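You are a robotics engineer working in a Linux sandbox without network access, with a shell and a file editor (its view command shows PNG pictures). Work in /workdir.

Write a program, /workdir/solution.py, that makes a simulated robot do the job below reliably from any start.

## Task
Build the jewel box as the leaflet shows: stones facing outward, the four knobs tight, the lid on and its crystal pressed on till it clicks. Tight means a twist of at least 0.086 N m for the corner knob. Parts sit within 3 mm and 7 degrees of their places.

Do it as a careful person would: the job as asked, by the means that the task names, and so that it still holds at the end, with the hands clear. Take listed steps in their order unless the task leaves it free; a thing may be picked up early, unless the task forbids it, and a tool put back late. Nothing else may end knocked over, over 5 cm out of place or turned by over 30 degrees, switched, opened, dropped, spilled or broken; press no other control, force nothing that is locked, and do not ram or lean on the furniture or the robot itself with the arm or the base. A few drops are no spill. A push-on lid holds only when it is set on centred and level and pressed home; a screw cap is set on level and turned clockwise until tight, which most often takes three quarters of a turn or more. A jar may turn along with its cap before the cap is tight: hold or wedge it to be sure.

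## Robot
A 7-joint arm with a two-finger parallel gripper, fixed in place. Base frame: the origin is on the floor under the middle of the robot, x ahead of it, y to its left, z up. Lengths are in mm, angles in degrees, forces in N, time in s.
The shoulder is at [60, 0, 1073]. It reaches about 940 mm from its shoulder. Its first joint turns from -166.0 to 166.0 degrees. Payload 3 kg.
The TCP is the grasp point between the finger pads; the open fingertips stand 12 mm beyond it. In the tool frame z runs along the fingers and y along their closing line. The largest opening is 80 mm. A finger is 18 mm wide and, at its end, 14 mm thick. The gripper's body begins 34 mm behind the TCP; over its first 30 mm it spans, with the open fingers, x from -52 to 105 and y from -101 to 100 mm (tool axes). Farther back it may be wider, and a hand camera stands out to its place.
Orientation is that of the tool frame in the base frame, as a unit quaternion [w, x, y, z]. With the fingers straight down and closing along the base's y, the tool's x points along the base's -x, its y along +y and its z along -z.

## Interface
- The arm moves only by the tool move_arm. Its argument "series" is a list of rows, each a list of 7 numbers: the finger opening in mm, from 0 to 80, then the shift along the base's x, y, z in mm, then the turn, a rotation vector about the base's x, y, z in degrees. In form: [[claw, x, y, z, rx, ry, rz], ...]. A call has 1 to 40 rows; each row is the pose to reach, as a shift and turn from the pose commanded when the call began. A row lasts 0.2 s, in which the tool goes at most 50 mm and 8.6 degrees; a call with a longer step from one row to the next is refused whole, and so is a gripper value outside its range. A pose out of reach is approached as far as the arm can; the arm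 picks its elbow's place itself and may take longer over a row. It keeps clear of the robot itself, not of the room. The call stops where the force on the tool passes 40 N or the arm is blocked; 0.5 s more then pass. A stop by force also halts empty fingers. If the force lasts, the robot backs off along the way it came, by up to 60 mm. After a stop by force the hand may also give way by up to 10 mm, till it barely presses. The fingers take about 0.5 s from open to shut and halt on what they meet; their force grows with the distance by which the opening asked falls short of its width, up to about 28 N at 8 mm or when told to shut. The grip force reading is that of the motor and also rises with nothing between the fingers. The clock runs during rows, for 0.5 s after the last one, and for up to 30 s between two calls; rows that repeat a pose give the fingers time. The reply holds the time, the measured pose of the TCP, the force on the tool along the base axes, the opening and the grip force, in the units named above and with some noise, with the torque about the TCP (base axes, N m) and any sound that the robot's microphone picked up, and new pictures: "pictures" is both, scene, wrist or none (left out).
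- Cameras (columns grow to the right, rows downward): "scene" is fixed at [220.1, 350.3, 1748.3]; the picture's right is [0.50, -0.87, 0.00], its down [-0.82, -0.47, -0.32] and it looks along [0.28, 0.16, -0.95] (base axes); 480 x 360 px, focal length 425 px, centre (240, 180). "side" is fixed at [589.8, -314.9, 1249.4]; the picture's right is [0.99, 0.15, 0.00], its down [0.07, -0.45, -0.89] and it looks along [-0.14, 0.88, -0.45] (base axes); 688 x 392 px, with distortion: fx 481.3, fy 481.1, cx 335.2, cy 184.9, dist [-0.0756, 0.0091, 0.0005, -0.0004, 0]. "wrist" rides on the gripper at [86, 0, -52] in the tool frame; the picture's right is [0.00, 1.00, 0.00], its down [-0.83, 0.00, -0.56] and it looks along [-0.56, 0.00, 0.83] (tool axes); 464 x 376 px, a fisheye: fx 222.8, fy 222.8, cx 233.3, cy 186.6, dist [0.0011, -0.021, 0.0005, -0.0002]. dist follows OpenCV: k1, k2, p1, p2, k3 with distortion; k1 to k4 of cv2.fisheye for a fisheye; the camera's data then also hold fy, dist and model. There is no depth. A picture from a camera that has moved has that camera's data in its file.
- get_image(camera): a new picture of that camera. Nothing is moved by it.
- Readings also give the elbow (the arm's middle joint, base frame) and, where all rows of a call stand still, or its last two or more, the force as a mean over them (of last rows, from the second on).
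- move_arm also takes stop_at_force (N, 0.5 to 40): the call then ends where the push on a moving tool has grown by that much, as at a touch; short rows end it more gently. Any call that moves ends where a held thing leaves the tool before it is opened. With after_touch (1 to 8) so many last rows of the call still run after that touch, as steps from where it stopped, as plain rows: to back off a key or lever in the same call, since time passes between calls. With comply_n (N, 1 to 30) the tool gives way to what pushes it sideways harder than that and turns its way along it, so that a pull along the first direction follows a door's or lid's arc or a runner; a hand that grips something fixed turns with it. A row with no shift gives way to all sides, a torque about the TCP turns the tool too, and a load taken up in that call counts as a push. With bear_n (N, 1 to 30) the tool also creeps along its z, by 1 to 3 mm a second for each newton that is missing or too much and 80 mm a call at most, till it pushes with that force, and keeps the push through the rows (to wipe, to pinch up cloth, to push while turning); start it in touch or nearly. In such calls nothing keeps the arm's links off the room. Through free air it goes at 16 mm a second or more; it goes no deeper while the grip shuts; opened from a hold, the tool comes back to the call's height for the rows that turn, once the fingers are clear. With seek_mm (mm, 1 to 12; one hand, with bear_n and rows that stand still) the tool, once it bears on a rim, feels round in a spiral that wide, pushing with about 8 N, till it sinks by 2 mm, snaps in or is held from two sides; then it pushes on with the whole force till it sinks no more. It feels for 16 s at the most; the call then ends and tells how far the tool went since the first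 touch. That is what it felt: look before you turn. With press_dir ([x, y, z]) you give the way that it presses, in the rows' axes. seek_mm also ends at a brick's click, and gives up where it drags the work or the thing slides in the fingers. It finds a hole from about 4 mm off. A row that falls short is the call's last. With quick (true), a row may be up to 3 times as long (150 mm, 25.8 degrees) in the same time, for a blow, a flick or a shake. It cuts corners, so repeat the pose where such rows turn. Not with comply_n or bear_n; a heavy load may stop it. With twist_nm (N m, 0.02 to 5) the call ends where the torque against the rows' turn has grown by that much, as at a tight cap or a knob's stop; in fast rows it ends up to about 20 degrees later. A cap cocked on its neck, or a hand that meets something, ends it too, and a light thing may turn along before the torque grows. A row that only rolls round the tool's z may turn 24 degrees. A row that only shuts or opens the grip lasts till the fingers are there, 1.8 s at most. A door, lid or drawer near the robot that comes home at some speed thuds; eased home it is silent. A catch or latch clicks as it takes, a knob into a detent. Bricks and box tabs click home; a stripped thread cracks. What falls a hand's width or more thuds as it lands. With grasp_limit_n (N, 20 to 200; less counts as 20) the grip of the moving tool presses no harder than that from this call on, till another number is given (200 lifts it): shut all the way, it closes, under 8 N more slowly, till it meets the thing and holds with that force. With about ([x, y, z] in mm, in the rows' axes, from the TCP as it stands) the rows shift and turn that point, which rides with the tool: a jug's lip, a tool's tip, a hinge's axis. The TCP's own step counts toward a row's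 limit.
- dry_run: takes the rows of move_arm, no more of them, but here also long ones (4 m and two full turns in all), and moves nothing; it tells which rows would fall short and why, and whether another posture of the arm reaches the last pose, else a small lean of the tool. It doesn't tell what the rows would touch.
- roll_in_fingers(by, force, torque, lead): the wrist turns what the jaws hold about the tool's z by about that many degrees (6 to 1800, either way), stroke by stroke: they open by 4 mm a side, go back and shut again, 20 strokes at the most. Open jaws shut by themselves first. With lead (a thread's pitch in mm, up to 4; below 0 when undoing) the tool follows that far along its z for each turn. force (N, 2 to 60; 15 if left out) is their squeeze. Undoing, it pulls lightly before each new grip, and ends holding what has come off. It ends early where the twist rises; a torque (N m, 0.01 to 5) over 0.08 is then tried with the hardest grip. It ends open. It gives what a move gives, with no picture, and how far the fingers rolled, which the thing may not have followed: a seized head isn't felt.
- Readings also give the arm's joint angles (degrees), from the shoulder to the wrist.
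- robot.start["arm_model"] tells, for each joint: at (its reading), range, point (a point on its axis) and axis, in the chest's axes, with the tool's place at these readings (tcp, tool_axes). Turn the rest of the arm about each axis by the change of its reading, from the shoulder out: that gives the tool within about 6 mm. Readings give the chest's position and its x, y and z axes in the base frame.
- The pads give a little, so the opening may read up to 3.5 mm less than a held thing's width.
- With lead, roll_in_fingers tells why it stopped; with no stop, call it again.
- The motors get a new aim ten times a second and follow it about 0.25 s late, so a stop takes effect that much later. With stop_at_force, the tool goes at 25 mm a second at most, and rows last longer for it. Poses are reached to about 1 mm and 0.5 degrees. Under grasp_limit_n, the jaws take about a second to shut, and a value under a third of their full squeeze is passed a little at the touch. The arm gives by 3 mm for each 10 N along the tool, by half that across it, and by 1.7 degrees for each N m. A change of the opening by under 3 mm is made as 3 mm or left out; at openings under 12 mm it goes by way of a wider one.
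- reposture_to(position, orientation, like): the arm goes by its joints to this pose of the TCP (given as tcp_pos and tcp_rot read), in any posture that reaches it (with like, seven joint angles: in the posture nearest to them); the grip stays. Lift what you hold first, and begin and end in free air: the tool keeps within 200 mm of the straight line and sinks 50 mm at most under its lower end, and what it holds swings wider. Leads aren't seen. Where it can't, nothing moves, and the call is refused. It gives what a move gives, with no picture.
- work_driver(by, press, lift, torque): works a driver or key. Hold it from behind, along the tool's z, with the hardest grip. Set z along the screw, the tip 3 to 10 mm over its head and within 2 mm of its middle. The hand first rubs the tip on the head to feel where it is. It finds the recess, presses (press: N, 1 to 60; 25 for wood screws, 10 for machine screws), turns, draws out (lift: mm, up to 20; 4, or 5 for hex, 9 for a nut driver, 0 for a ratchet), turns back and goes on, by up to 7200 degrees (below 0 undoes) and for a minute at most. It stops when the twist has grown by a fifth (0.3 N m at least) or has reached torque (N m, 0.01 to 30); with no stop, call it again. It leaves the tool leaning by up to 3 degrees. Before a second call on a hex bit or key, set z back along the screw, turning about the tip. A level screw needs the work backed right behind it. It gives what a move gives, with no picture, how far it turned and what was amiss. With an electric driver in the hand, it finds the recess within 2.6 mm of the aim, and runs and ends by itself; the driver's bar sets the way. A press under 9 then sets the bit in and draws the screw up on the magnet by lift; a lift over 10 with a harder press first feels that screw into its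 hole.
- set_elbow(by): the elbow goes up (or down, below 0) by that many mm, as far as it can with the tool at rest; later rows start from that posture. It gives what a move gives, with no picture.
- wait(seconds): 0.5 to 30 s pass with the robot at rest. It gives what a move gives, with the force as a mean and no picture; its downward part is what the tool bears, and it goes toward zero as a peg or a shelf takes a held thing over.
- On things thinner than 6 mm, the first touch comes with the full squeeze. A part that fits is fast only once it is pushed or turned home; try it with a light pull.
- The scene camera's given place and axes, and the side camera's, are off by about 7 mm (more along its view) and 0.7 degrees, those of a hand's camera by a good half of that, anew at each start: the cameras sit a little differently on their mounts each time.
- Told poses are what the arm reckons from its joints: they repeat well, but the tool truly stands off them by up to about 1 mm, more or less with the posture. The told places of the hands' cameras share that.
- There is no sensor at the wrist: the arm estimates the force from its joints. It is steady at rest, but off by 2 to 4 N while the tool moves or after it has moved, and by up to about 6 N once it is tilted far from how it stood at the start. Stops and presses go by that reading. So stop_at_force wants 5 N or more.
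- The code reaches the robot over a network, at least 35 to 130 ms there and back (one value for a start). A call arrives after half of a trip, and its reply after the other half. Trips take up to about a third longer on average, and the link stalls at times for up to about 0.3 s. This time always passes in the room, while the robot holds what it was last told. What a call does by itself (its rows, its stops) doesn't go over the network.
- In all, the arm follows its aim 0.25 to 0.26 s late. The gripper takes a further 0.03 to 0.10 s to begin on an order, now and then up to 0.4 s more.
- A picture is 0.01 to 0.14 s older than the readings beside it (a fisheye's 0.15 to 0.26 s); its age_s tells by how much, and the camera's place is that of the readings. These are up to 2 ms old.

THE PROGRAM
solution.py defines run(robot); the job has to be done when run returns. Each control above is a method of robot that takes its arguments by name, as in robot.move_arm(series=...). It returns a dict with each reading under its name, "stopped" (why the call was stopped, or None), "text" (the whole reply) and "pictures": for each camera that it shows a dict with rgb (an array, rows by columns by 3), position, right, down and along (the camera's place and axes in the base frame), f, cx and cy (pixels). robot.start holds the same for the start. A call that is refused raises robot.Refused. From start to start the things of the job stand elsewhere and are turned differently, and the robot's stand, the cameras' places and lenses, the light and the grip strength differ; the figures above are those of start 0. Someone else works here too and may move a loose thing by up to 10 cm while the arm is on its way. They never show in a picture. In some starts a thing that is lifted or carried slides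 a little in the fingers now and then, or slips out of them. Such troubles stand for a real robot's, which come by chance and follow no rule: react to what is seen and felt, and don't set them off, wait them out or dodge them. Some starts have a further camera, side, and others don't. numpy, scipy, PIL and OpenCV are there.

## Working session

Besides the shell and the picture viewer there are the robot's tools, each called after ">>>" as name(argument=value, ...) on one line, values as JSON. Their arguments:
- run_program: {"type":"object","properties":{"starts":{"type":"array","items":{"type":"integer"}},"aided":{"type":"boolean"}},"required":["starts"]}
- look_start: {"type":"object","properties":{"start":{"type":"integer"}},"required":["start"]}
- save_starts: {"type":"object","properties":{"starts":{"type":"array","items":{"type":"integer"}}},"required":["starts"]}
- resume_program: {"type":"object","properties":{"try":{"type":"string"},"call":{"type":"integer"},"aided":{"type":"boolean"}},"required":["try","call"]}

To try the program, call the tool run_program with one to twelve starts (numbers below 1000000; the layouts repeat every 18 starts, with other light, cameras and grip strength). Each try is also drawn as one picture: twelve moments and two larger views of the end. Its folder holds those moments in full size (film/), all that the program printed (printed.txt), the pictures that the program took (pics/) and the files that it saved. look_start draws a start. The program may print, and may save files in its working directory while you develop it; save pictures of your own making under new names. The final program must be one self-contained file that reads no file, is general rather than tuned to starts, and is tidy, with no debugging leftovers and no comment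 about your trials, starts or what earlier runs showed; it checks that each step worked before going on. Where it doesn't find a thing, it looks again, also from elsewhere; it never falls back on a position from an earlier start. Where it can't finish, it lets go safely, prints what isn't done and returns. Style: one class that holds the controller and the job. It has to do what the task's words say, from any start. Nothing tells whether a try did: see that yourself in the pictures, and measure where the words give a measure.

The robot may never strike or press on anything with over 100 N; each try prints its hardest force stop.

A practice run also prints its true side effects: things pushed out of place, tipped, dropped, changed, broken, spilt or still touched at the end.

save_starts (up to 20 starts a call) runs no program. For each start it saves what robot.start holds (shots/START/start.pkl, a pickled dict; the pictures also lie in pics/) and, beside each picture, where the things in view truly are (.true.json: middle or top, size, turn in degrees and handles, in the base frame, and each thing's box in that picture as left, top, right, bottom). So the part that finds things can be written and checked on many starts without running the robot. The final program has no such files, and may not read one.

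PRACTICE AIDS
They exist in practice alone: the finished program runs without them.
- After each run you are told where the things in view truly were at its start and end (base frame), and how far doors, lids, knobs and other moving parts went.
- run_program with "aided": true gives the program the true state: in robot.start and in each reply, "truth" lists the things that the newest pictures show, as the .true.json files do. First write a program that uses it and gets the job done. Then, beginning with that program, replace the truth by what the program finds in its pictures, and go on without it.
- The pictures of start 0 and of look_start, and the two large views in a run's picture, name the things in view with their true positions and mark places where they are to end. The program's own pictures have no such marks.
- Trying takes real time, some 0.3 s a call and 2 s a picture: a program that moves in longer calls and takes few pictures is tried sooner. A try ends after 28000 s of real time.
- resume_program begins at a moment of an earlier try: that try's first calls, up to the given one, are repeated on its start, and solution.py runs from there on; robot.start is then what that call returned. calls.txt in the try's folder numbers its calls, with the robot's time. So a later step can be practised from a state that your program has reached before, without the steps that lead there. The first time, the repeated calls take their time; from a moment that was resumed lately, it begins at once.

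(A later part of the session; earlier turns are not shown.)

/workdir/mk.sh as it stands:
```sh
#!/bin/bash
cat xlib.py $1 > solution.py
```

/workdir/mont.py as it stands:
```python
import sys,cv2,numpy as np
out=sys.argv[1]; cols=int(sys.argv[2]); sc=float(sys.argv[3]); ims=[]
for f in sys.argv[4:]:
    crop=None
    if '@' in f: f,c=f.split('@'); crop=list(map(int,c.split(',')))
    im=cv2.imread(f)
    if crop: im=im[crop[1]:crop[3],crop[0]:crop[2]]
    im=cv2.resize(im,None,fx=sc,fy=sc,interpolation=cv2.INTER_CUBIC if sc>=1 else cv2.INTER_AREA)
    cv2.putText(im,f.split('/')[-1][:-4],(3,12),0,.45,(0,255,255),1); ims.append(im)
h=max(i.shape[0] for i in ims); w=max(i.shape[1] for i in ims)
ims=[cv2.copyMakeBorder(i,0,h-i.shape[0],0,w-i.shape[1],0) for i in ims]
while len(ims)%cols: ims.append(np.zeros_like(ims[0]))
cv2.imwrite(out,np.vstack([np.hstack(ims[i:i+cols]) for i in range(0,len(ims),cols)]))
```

View /workdir/v/a.png

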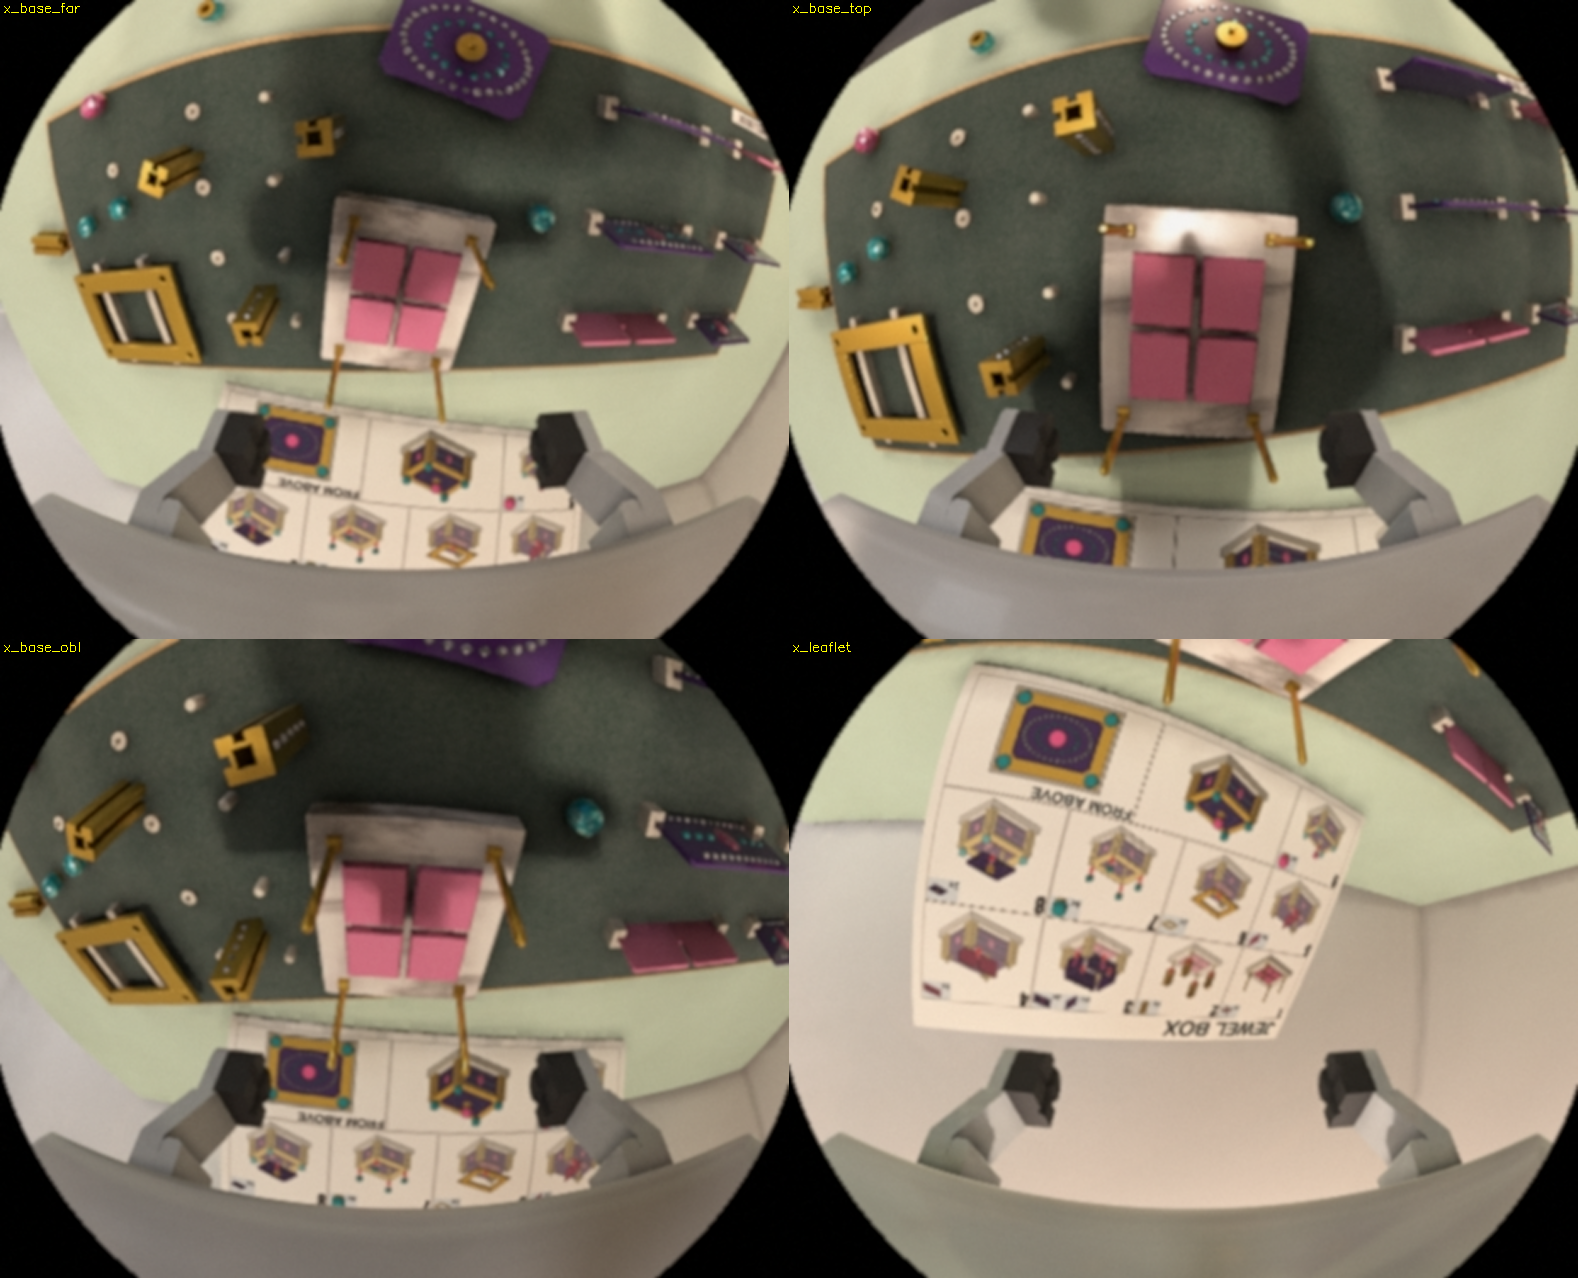

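```bash
cd /workdir/runs/003_start0; C=@112,40,352,280; python3 ../../mont.py ../../v/a.png 4 1.65 x_cornerpost1_obl.png$C x_cornerpost1_top.png$C x_cornerpost3_obl.png$C x_cornerpost3_top.png$C x_cornerknob0_obl.png$C x_cornerknob0_top.png$C x_cornerknob2_obl.png$C x_cornerknob2_top.png$C x_topframe0_obl.png$C x_topframe0_top.png$C x_jewelboxlid0_obl.png$C x_jewelboxlid0_top.png$C;  python3 ../../mont.py ../../v/b.png 4 1.65 x_long*$C x_longpanel0_obl.png$C x_longpanel0_top.png$C x_shortpanel0_obl.png$C x_shortpanel0_top.png$C x_longdivider0_obl.png$C x_longdivider0_top.png$C x_shortdivider0_obl.png$C x_shortdivider0_top.png$C 2>/dev/null || python3 ../../mont.py ../../v/b.png 4 1.65 x_longpanel0_obl.png$C x_longpanel0_top.png$C x_shortpanel0_obl.png$C x_shortpanel0_top.png$C x_longdivider0_obl.png$C x_longdivider0_top.png$C x_shortdivider0_obl.png$C x_shortdivider0_top.png$C
```

```text
(no output)
```

View /workdir/v/a.png

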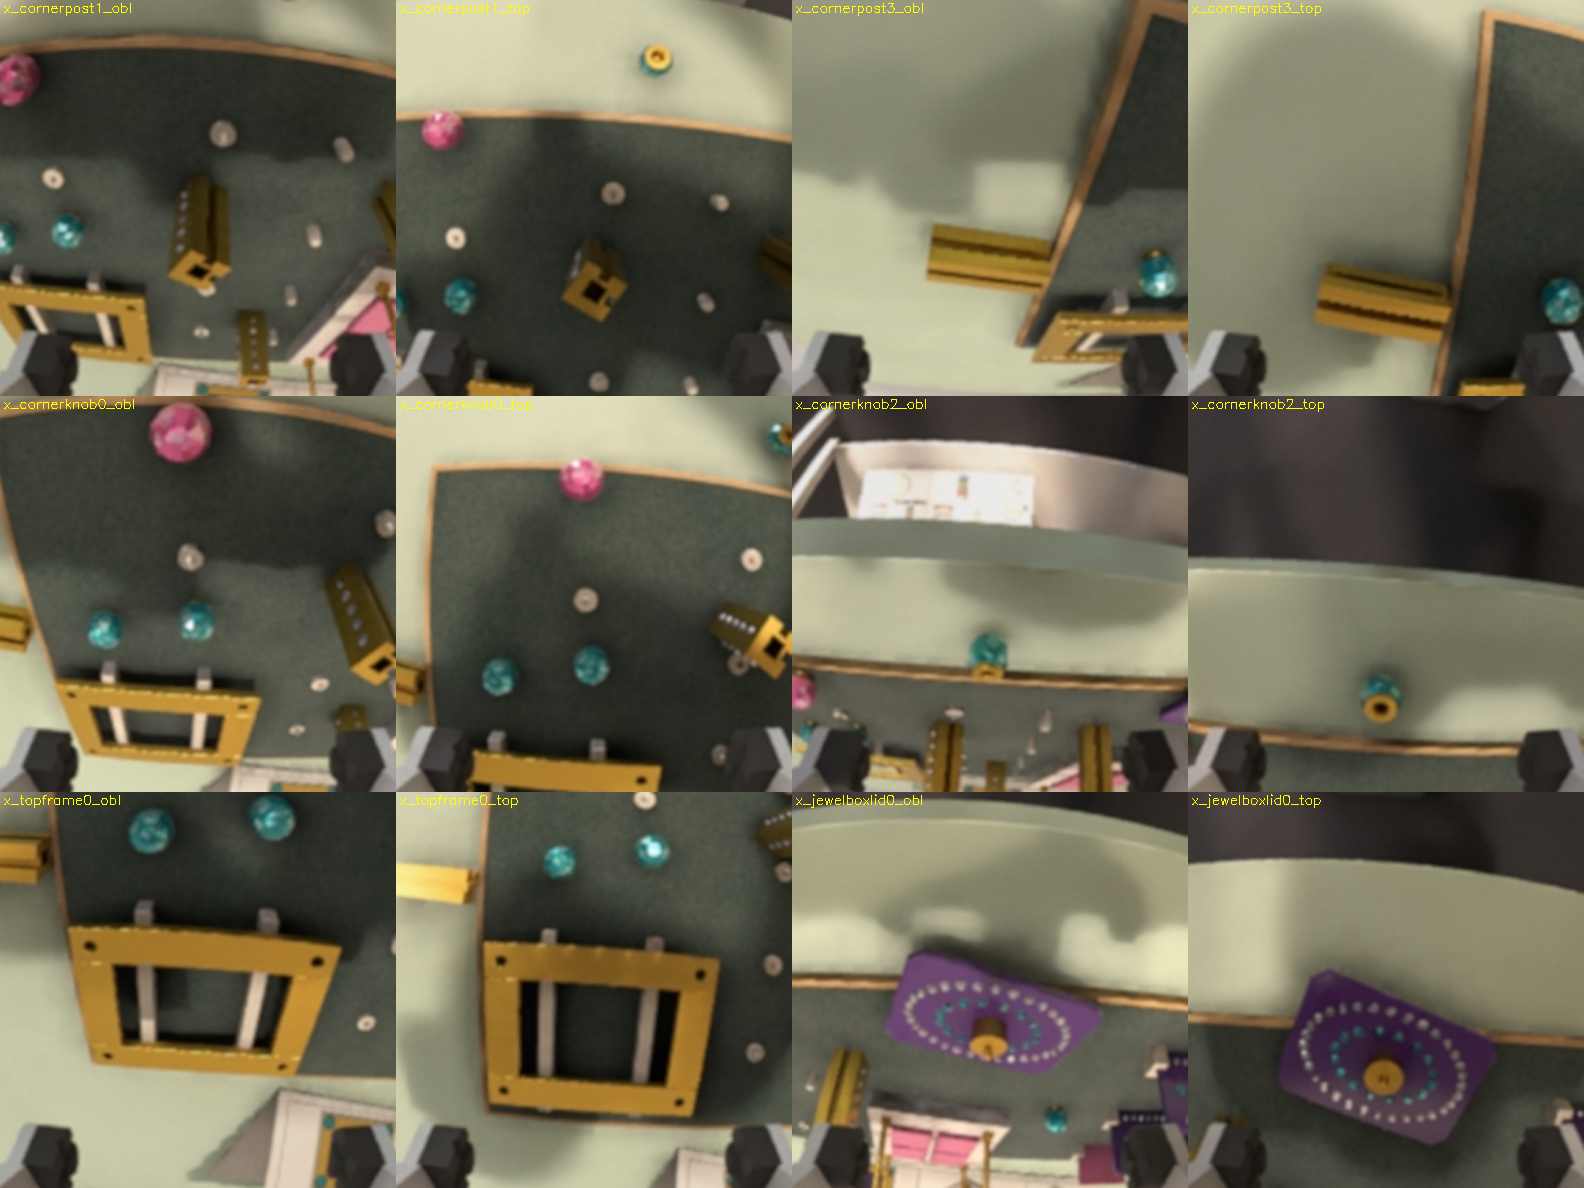

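View /workdir/v/b.png

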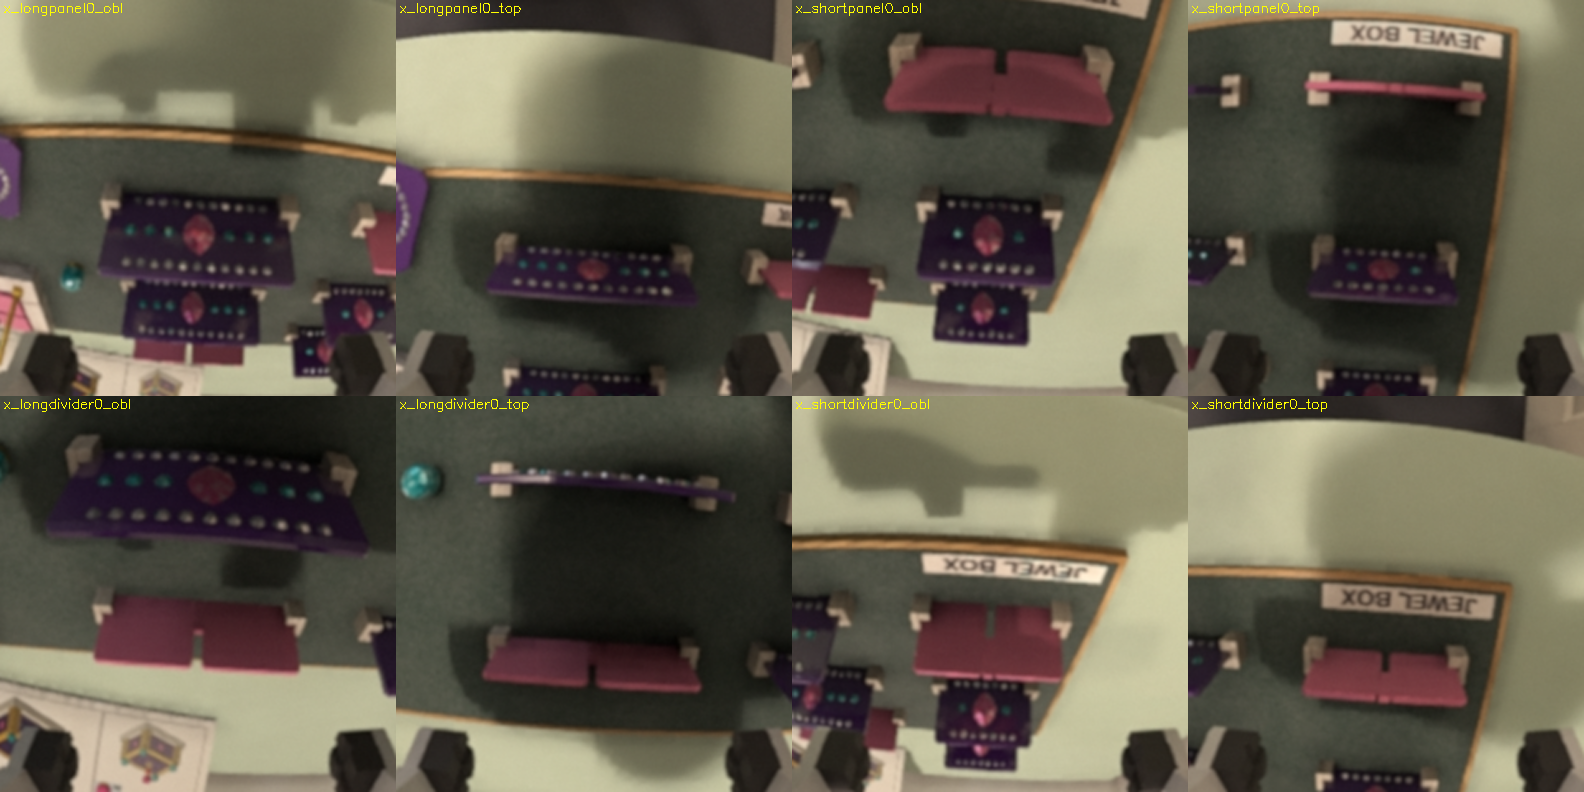

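```bash
cd /workdir; python3 - <<'E'
import pickle,numpy as np
L=pickle.load(open('runs/003_start0/log.pkl','rb'))
for l in L: print(l['name'],len(l['truth']),set(t['name'] for t in l['truth'])-{'corner post','long panel','short panel','long divider','short divider','marble base','top frame','jewel box lid'})
s=pickle.load(open('shots/0/start.pkl','rb'));p=s['pictures']['scene']
for u,v in [(347,207),(330,172),(347,164),(195,197)]:
  d=np.array(p['along'])+np.array(p['right'])*(u-240)/425+np.array(p['down'])*(v-180)/425
  print(p['position']+d*(760-p['position'][2])/d[2])
print(L[7]['truth'])
E
```

```text
base_far 16 {'corner knob'}
base_top 16 {'corner knob'}
base_obl 16 {'corner knob'}
cornerpost1_obl 16 {'corner knob'}
cornerpost1_top 16 {'corner knob'}
cornerknob0_obl 16 {'corner knob'}
cornerknob0_top 16 {'corner knob'}
topframe0_obl 16 {'corner knob'}
topframe0_top 16 {'corner knob'}
jewelboxlid0_obl 16 {'corner knob'}
jewelboxlid0_top 16 {'corner knob'}
longpanel0_obl 16 {'corner knob'}
longpanel0_top 16 {'corner knob'}
shortpanel0_obl 16 {'corner knob'}
shortpanel0_top 16 {'corner knob'}
longdivider0_obl 16 {'corner knob'}
longdivider0_top 16 {'corner knob'}
shortdivider0_obl 16 {'corner knob'}
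shortdivider0_top 16 {'corner knob'}
cornerpost3_obl 16 {'corner knob'}
cornerpost3_top 16 {'corner knob'}
cornerknob2_obl 16 {'corner knob'}
cornerknob2_top 16 {'corner knob'}
leaflet 16 {'corner knob'}
[578.05071401 258.49877008 760.        ]
[638.39985818 333.00048515 760.        ]
[678.40553673 305.52232787 760.        ]
[418.34864011 588.85665889 760.        ]
[{'name': 'marble base', 'centre': [531.0, 544.0, 791.0], 'size': [142.0, 112.0, 86.0], 'yaw': -145.0, 'tilt': 0, 'foot_top_z': [748.0, 834.0]}, {'name': 'corner post', 'centre': [613.0, 471.0, 776.0], 'size': [20.0, 20.0, 56.0], 'yaw': 47.0, 'tilt': 0, 'foot_top_z': [748.0, 804.0]}, {'name': 'corner post', 'centre': [562.0, 353.0, 776.0], 'size': [20.0, 20.0, 56.0], 'yaw': 106.0, 'tilt': 0, 'foot_top_z': [748.0, 804.0]}, {'name': 'corner post', 'centre': [476.0, 423.0, 776.0], 'size': [20.0, 20.0, 56.0], 'yaw': -133.0, 'tilt': 0, 'foot_top_z': [748.0, 804.0]}, {'name': 'corner post', 'centre': [742.0, 240.0, 750.0], 'size': [20.0, 20.0, 56.0], 'yaw': 171.0, 'tilt': 90, 'foot_top_z': [740.0, 760.0]}, {'name': 'long panel', 'centre': [282.0, 572.0, 776.0], 'size': [99.0, 4.0, 55.0], 'yaw': -44.0, 'tilt': 0, 'foot_top_z': [748.0, 803.0]}, {'name': 'short panel', 'centre': [248.0, 731.0, 776.0], 'size': [69.0, 4.0, 55.0], 'yaw': -44.0, 'tilt': 0, 'foot_top_z': [748.0, 803.0]}, {'name': 'long panel', 'centre': [345.0, 637.0, 776.0], 'size': [99.0, 4.0, 55.0], 'yaw': -44.0, 'tilt': 0, 'foot_top_z': [748.0, 803.0]}, {'name': 'short panel', 'centre': [311.0, 796.0, 776.0], 'size': [69.0, 4.0, 55.0], 'yaw': -44.0, 'tilt': 0, 'foot_top_z': [748.0, 803.0]}, {'name': 'long divider', 'centre': [408.0, 701.0, 770.0], 'size': [105.0, 3.0, 44.0], 'yaw': -44.0, 'tilt': 0, 'foot_top_z': [748.0, 792.0]}, {'name': 'short divider',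 'centre': [186.0, 667.0, 770.0], 'size': [75.0, 3.0, 44.0], 'yaw': -44.0, 'tilt': 0, 'foot_top_z': [748.0, 792.0]}, {'name': 'jewel box lid', 'centre': [373.0, 446.0, 762.0], 'size': [100.0, 70.0, 28.0], 'yaw': -64.0, 'tilt': 0, 'foot_top_z': [748.0, 776.0]}, {'name': 'top frame', 'centre': [726.0, 378.0, 763.0], 'size': [132.0, 102.0, 6.0], 'yaw': -44.0, 'tilt': 0, 'foot_top_z': [760.0, 766.0]}, {'name': 'corner knob', 'centre': [634.0, 318.0, 758.0], 'size': [19.0, 19.0, 20.0], 'yaw': 12.0, 'tilt': 0, 'foot_top_z': [748.0, 768.0]}, {'name': 'corner knob', 'centre': [677.0, 291.0, 758.0], 'size': [19.0, 19.0, 20.0], 'yaw': -36.0, 'tilt': 0, 'foot_top_z': [748.0, 768.0]}, {'name': 'corner knob', 'centre': [462.0, 290.0, 750.0], 'size': [19.0, 19.0, 20.0], 'yaw': 106.0, 'tilt': 180, 'foot_top_z': [740.0, 760.0]}]
```

```bash
cd /workdir; cat > xlib.py <<'E'
import numpy as np, pickle, cv2
from scipy.spatial.transform import Rotation as Ro
def Rz(a): return Ro.from_euler('z',a,degrees=True).as_matrix()
def Ry(a): return Ro.from_euler('y',a,degrees=True).as_matrix()
def Rx(a): return Ro.from_euler('x',a,degrees=True).as_matrix()
D=np.diag([-1.,1,-1])
def tool(psi,pitch=0): return Rz(psi)@Ry(pitch)@D
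def qR(q): return Ro.from_quat([q[1],q[2],q[3],q[0]]).as_matrix()
class X:
    def __init__(s,robot):
        s.r=robot; s.take(robot.start); s.g=min(80,robot.start['opening']); s.log=[]
    def take(s,o):
        s.last=o; s.p=np.array(o['tcp_pos'],float); s.R=qR(o['tcp_rot']); return o
    def brief(s,tag=''):
        o=s.last; print(tag,'t',o['time'],o['tcp_pos'],'F',o['wrist_force'],'T',o['ft_torque'],'op',o['opening'],o['finger_force'],o['stopped'] or '',[l for l in o['text'].split('\n') if l.split(':')[0] not in ('time','tcp_pos','tcp_rot','wrist_force','ft_torque','opening','finger_force','joint angles','elbow','chest position','chest axes',"joints allow a turn about the tool's z of")] or '')
    def go(s,p=None,R=None,g=None,v=45,w=8,hold=0,**kw):
        d=np.zeros(3) if p is None else np.array(p,float)-s.p
        rv=np.zeros(3) if R is None else Ro.from_matrix(R@s.R.T).as_rotvec(degrees=True)
        g=s.g if g is None else g
        n=int(max(1,np.ceil(np.linalg.norm(d)/v),np.ceil(np.linalg.norm(rv)/w)))
        rows=[[g,*(d*k/n),*(rv*k/n)] for k in range(1,n+1)]
        rows+= [rows[-1]]*hold
        o=s.take(s.r.move_arm(series=[[float(x) for x in r] for r in rows],**kw)); s.g=g
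        if o['stopped'] or 'out of reach' in o['text']: s.brief('  !')
        return o
    def by(s,d,**kw): return s.go(s.p+d,**kw)
    def grip(s,g,**kw):
        s.go(g=g,hold=2,**kw); s.brief('grip')
    def snap(s,name,cam='wrist'):
        o=s.r.get_image(camera=cam); pic=o['pictures'][cam]
        s.log.append(dict(name=name,cam=cam,pic=pic,p=s.last['tcp_pos'],q=s.last['tcp_rot'],j=s.last['joint angles'],opening=s.last['opening'],truth=o.get('truth')))
        cv2.imwrite(f'x_{name}.png',pic['rgb'][:,:,::-1])
        return o
    def save(s): pickle.dump(s.log,open('log.pkl','wb'))
    def look(s,target,psi,dist,pitch=0,**kw):
        R=tool(psi,pitch); cam=np.array(target)-R@np.array([-.563,0,.827])*dist
        return s.go(cam-R@np.array([86.3,0,-52]),R,**kw)
E
cat > e2.py <<'E'
def run(robot):
    x=X(robot); sd=robot.start['pictures']['side']
    C=np.array(sd['position']); al=np.array(sd['along']); dn=np.array(sd['down']); rt=np.array(sd['right'])
    R0=np.column_stack([al,np.cross(dn,al),dn])
    print(np.linalg.det(R0))
    def show(name,off,d0):
        x.go([x.p[0],x.p[1],900]); x.go([560,20,1080],tool(-60))
        def at(R,d,tag):
            x.go(C+al*d-R@np.array([0,0,off]),R,hold=1); x.snap(name+tag,'side'); x.brief(name+tag)
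        at(R0,d0,'_a'); x.snap(name+'_w')
        at(R0@Ry(-45),d0,'_b')
        at(R0@Ry(-75),d0,'_c')
        at(R0,150,'_d')
        at(R0@Rz(-45),140,'_e')
        at(R0@Rz(-90),150,'_f')
        at(R0,170,'_g')
        x.go([560,20,1080],tool(-60))
    x.go([450,300,950],tool(20))
    for name,c,psi,z,off,d0 in [('post',[562,353],16,797,20,85),('knob',[634,318],12,762,3,65),('crystal',[575,244],20,765,5,65),('lid',[373,446],26,768,10,110),('lp',[282,572],-44,794,15,110),('sd',[186,667],-44,785,15,100)]:
        x.go([c[0],c[1],900],tool(psi),g=40); x.go([c[0],c[1],z+40],tool(psi),hold=1); x.snap(name+'_pre'); x.go([c[0],c[1],z],tool(psi),v=10); x.grip(0); x.snap(name+'_held')
        P=x.p.copy(); x.by([0,0,30],v=10); x.brief('lift')
        show(name,off,d0)
        x.go([c[0],c[1],900],tool(psi)); x.go([c[0],c[1],z+30],tool(psi)); x.go(P+[0,0,.5],tool(psi),v=5,stop_at_force=8); x.grip(40); x.by([0,0,100])
    x.save()
E
./mk.sh e2.py
```

```text
(no output)
```

>>> run_program(starts=[0])

```text
start 0: the program ran to its end; ended at 243 s after 181 calls; force stops 0; side effects: none; picture: runs/004_start0/film.png
truly, at the start (base frame, mm): marble base middle [531.0, 544.0, 791.0], turned -145.0 degrees; corner post middle [613.0, 471.0, 776.0], turned 47.0 degrees; corner post middle [562.0, 353.0, 776.0], turned 106.0 degrees; corner post middle [476.0, 423.0, 776.0], turned -133.0 degrees; corner post middle [742.0, 240.0, 750.0], turned 171.0 degrees; long panel middle [282.0, 572.0, 776.0], turned -44.0 degrees; short panel middle [248.0, 731.0, 776.0], turned -44.0 degrees; long panel middle [345.0, 637.0, 776.0], turned -44.0 degrees; short panel middle [311.0, 796.0, 776.0], turned -44.0 degrees; long divider middle [408.0,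 701.0, 770.0], turned -44.0 degrees; short divider middle [186.0, 667.0, 770.0], turned -44.0 degrees; jewel box lid middle [373.0, 446.0, 762.0], turned -64.0 degrees; top frame middle [726.0, 378.0, 763.0], turned -44.0 degrees; corner knob middle [634.0, 318.0, 758.0], turned 12.0 degrees; corner knob middle [677.0, 291.0, 758.0], turned -36.0 degrees; corner knob middle [462.0, 290.0, 750.0], turned 106.0 degrees
truly, at the end (base frame, mm): marble base middle [531.0, 544.0, 791.0], turned -145.0 degrees; corner post middle [613.0, 471.0, 776.0], turned 47.0 degrees; corner post middle [561.0, 352.0, 776.0], turned 106.0 degrees; corner post middle [476.0, 423.0, 776.0], turned -133.0 degrees; corner post middle [742.0, 240.0, 750.0], turned 171.0 degrees; long panel middle [282.0, 572.0, 776.0], turned -44.0 degrees; short panel middle [248.0, 731.0, 776.0], turned -44.0 degrees; long panel middle [345.0, 637.0, 776.0], turned -44.0 degrees; short panel middle [311.0, 796.0, 776.0], turned -44.0 degrees; long divider middle [408.0, 701.0, 770.0], turned -44.0 degrees; short divider middle [201.0, 683.0, 758.0], turned -44.0 degrees; jewel box lid middle [375.0, 442.0, 762.0], turned -64.0 degrees; top frame middle [726.0, 378.0, 763.0], turned -44.0 degrees; corner knob middle [634.0, 318.0, 758.0], turned 12.0 degrees; corner knob middle [677.0, 291.0, 758.0], turned -36.0 degrees; corner knob middle [462.0, 290.0, 750.0], turned 106.0 degrees
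pproached as far as the arm can: row 1 (row 1: joint 1 at its end (1 is at the shoulder); short by 9.0 mm and 3.0 degrees)']
grip t 160.9 [356.5, 469.6, 889.3] F [0.5, 0.9, 0.8] T [-0.12, 0.07, -0.07] op 0.0 21.7  ['mean force: [0.36, 1.16, 0.75]']
lift t 162.2 [356.2, 469.2, 920.0] F [-0.2, 1.2, -1.1] T [-0.14, 0.02, -0.27] op 0.0 22.0  
lp_a t 169.3 [574.2, -211.7, 1213.3] F [-1.1, 1.9, 0.5] T [-0.41, 0.15, -0.27] op 0.0 21.5  
lp_b t 171.4 [572.9, -203.5, 1203.8] F [0.4, -1.4, 1.4] T [-0.19, 0.2, -0.43] op 0.0 21.9  
lp_c t 173.0 [572.5, -203.9, 1196.3] F [-0.3, 0.7, -0.2] T [-0.19, 0.43, -0.37] op 0.0 21.9  
lp_d t 175.9 [568.6, -175.9, 1194.7] F [1.6, 0.1, 1.3] T [0.02, 0.21, -0.23] op 0.0 21.7  
lp_e t 177.9 [569.3, -185.0, 1199.5] F [-0.5, 1.3, -0.1] T [-0.3, 0.17, -0.19] op 0.0 22.0  
lp_f t 179.9 [568.6, -175.9, 1194.3] F [-0.3, 1.8, 1.5] T [-0.21, 0.1, -0.25] op 0.0 21.6  
lp_g t 183.2 [565.8, -158.7, 1185.7] F [0.1, 0.3, 3.2] T [-0.16, 0.07, -0.27] op 0.0 22.3  
grip t 200.7 [356.2, 469.7, 889.7] F [-2.3, 0.5, 0.7] T [0.06, -0.12, -0.06] op 40.0 0.0  ['mean force: [-2.38, 0.48, 0.58]']
grip t 207.9 [185.9, 667.5, 785.5] F [-1.0, -0.8, 2.2] T [-0.03, -0.07, -0.29] op 3.2 28.1  ['mean force: [-0.94, -0.65, 2.39]']
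lift t 209.2 [185.5, 666.9, 815.5] F [0.7, 0.1, -0.4] T [0.0, 0.06, -0.05] op 3.0 28.2  
sd_a t 216.4 [574.0, -219.3, 1218.0] F [-1.6, -0.3, 1.8] T [-0.1, -0.13, -0.12] op 3.0 28.4  
sd_b t 218.5 [574.7, -212.6, 1207.8] F [-0.3, 0.4, 0.7] T [-0.19, 0.42, -0.45] op 3.0 28.1  
sd_c t 220.3 [574.0, -211.9, 1201.4] F [0.7, 1.9, -1.9] T [-0.38, 0.17, -0.54] op 3.0 27.8  
sd_d t 223.1 [568.3, -176.3, 1194.4] F [-0.6, 0.4, 0.4] T [-0.17, 0.12, -0.17] op 3.0 27.7  
sd_e t 225.1 [569.6, -185.3, 1199.6] F [0.2, -0.3, -0.1] T [-0.16, 0.06, -0.18] op 3.0 27.6  
sd_f t 227.1 [568.3, -175.7, 1194.9] F [0.3, 1.4, 1.0] T [-0.34, 0.2, -0.28] op 3.0 27.6  
sd_g t 230.3 [565.7, -158.9, 1185.4] F [-1.0, 0.7, 0.4] T [-0.16, 0.01, -0.16] op 3.0 28.5  
  ! t 240.6 [184.8, 667.4, 811.7] F [-0.7, 2.3, 0.9] T [-0.19, 0.01, -0.14] op 3.0 28.0 stopped in row 3: the force on the tool changed by as much as was asked; the commanded pose now lies on the row's line, as far along as the tool got ["stopped in row 3: the force on the tool changed by as much as was asked; the commanded pose now lies on the row's line, as far along as the tool got"]
grip t 241.9 [184.8, 667.4, 811.7] F [-1.0, 2.1, 1.0] T [-0.15, -0.03, -0.13] op 40.0 0.0  ['mean force: [-0.77, 2.24, 0.87]']
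```

```bash
cd /workdir/runs/004_start0; cut -c1-200 printed.txt | grep -E "grip|!|lift" | head -40; C=@205,55,465,315; python3 ../../mont.py ../../v/a.png 5 1.2 $(for n in post knob crystal lid; do for k in a b c e f; do echo x_${n}_$k.png$C; done; done)
```

```text
grip t 7.2 [561.5, 352.7, 797.0] F [-1.7, 1.5, 1.7] T [0.01, -0.15, -0.13] op 20.0 28.3  ['mean force: [-1.82, 1.35, 1.9]']
lift t 8.5 [561.0, 352.6, 826.7] F [-0.5, 0.3, -1.9] T [-0.08, -0.08, -0.12] op 20.0 27.9  
grip t 38.7 [561.7, 352.4, 797.8] F [0.4, 1.3, 2.2] T [-0.17, -0.01, -0.12] op 40.0 0.1  ['mean force: [0.33, 1.23, 2.18]']
grip t 45.1 [633.6, 317.7, 761.7] F [-0.8, 1.5, 0.4] T [-0.12, 0.01, -0.19] op 18.2 27.8  ['mean force: [-0.65, 1.36, 0.4]']
lift t 46.3 [633.6, 317.4, 792.4] F [-1.2, 0.6, -0.2] T [0.01, -0.02, -0.29] op 18.2 28.3  
grip t 76.3 [633.8, 317.4, 762.2] F [0.5, 1.4, 1.6] T [-0.18, 0.14, -0.08] op 40.2 0.0  ['mean force: [0.64, 1.6, 1.54]']
grip t 83.0 [574.8, 243.7, 764.9] F [-1.3, -0.1, 1.1] T [0.05, 0.08, -0.15] op 20.8 28.0  ['mean force: [-1.32, -0.02, 1.23]']
lift t 84.2 [575.5, 243.8, 794.5] F [0.6, -1.6, 1.0] T [0.2, 0.14, -0.09] op 20.8 28.0  
grip t 114.6 [574.8, 243.7, 765.9] F [-0.6, 1.6, 0.6] T [-0.11, -0.06, -0.18] op 39.8 0.1  ['mean force: [-0.39, 1.31, 0.61]']
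grip t 124.3 [372.7, 446.4, 770.2] F [-0.5, 0.4, 6.9] T [-0.08, -0.08, -0.08] op 17.0 28.2  ['mean force: [-0.3, 0.16, 6.87]']
lift t 125.5 [373.1, 445.4, 798.3] F [-0.8, 0.9, -2.6] T [0.08, 0.01, -0.17] op 17.0 28.2  
  ! t 126.8 [372.7, 444.9, 899.7] F [-1.3, 1.0, -1.5] T [-0.17, -0.09, -0.32] op 0.0 21.7 stopped in row 3: the held thing left the tool; the commanded pose is now the measured one ['heard: thud', 'st
  ! t 154.3 [372.7, 445.7, 789.1] F [-0.4, -0.4, 3.9] T [-0.11, -0.04, -0.1] op 0.0 21.7 stopped in row 4: the force on the tool changed by as much as was asked; the commanded pose now lies on the row
grip t 155.7 [372.7, 445.7, 789.1] F [0.2, -0.2, 1.9] T [-0.04, -0.01, -0.09] op 40.0 0.2  ['mean force: [0.19, -0.21, 2.11]']
  ! t 158.0 [355.6, 469.4, 891.3] F [0.4, -0.2, -0.1] T [-0.04, 0.09, -0.21] op 40.0 0.0  ['out of reach, approached as far as the arm can: row 2 (row 2: joint 1 at its end (1 is at the shoulder); sho
  ! t 158.8 [356.4, 469.6, 890.2] F [0.4, 0.1, 0.8] T [-0.13, 0.2, -0.09] op 40.0 0.1  ['out of reach, approached as far as the arm can: row 1 (row 1: joint 1 at its end (1 is at the shoulder); short 
  ! t 159.6 [356.6, 469.4, 890.3] F [0.3, 0.7, 0.6] T [-0.06, 0.07, -0.06] op 40.0 0.1  ['out of reach, approached as far as the arm can: row 1 (row 1: joint 1 at its end (1 is at the shoulder); short
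grip t 160.9 [356.5, 469.6, 889.3] F [0.5, 0.9, 0.8] T [-0.12, 0.07, -0.07] op 0.0 21.7  ['mean force: [0.36, 1.16, 0.75]']
lift t 162.2 [356.2, 469.2, 920.0] F [-0.2, 1.2, -1.1] T [-0.14, 0.02, -0.27] op 0.0 22.0  
grip t 200.7 [356.2, 469.7, 889.7] F [-2.3, 0.5, 0.7] T [0.06, -0.12, -0.06] op 40.0 0.0  ['mean force: [-2.38, 0.48, 0.58]']
grip t 207.9 [185.9, 667.5, 785.5] F [-1.0, -0.8, 2.2] T [-0.03, -0.07, -0.29] op 3.2 28.1  ['mean force: [-0.94, -0.65, 2.39]']
lift t 209.2 [185.5, 666.9, 815.5] F [0.7, 0.1, -0.4] T [0.0, 0.06, -0.05] op 3.0 28.2  
  ! t 240.6 [184.8, 667.4, 811.7] F [-0.7, 2.3, 0.9] T [-0.19, 0.01, -0.14] op 3.0 28.0 stopped in row 3: the force on the tool changed by as much as was asked; the commanded pose now lies on the row'
grip t 241.9 [184.8, 667.4, 811.7] F [-1.0, 2.1, 1.0] T [-0.15, -0.03, -0.13] op 40.0 0.0  ['mean force: [-0.77, 2.24, 0.87]']
```

View /workdir/v/a.png

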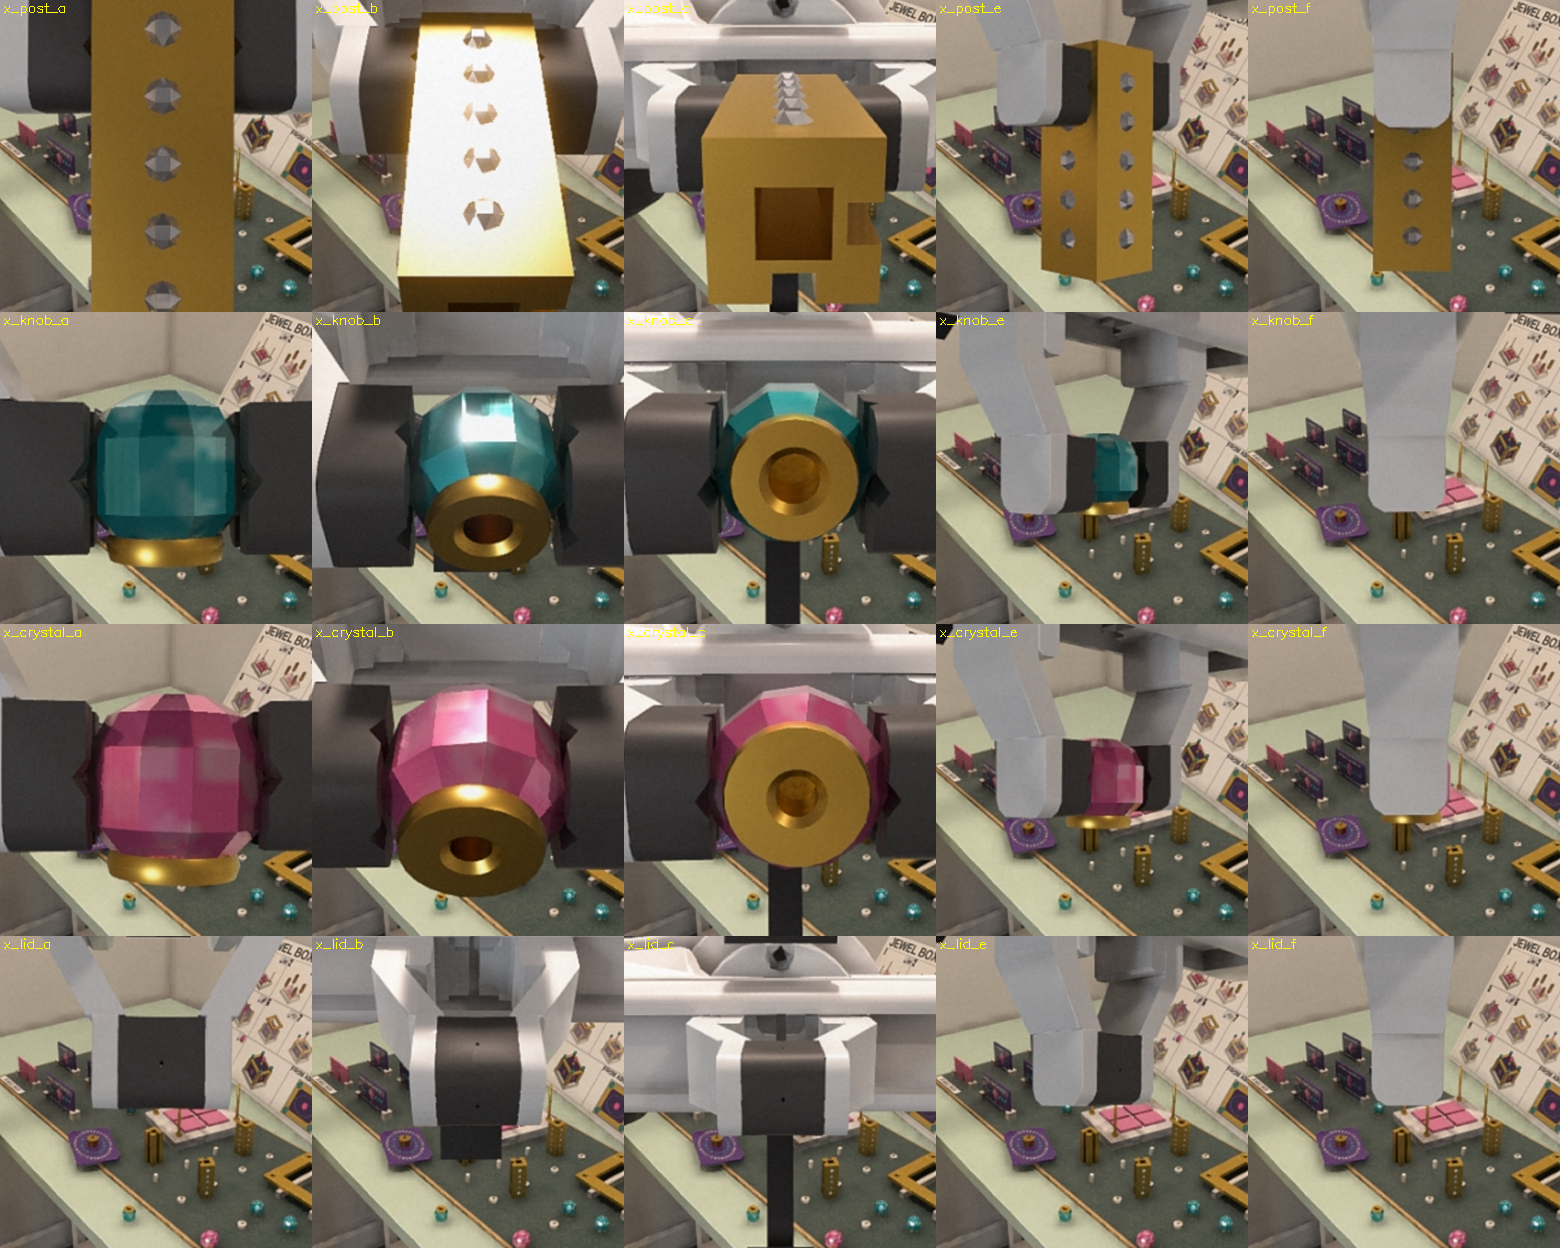

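```bash
cd /workdir/runs/004_start0; python3 ../../mont.py ../../v/a.png 2 1.1 x_sd_f.png x_sd_e.png x_lp_f.png x_lp_c.png; python3 ../../mont.py ../../v/b.png 3 2 x_post_pre.png@112,110,352,340 x_post_held.png@112,110,352,340 x_knob_held.png@112,110,352,340 x_crystal_pre.png@112,110,352,340 x_lid_held.png@112,110,352,340 x_sd_held.png@112,110,352,340
```

```text
(no output)
```

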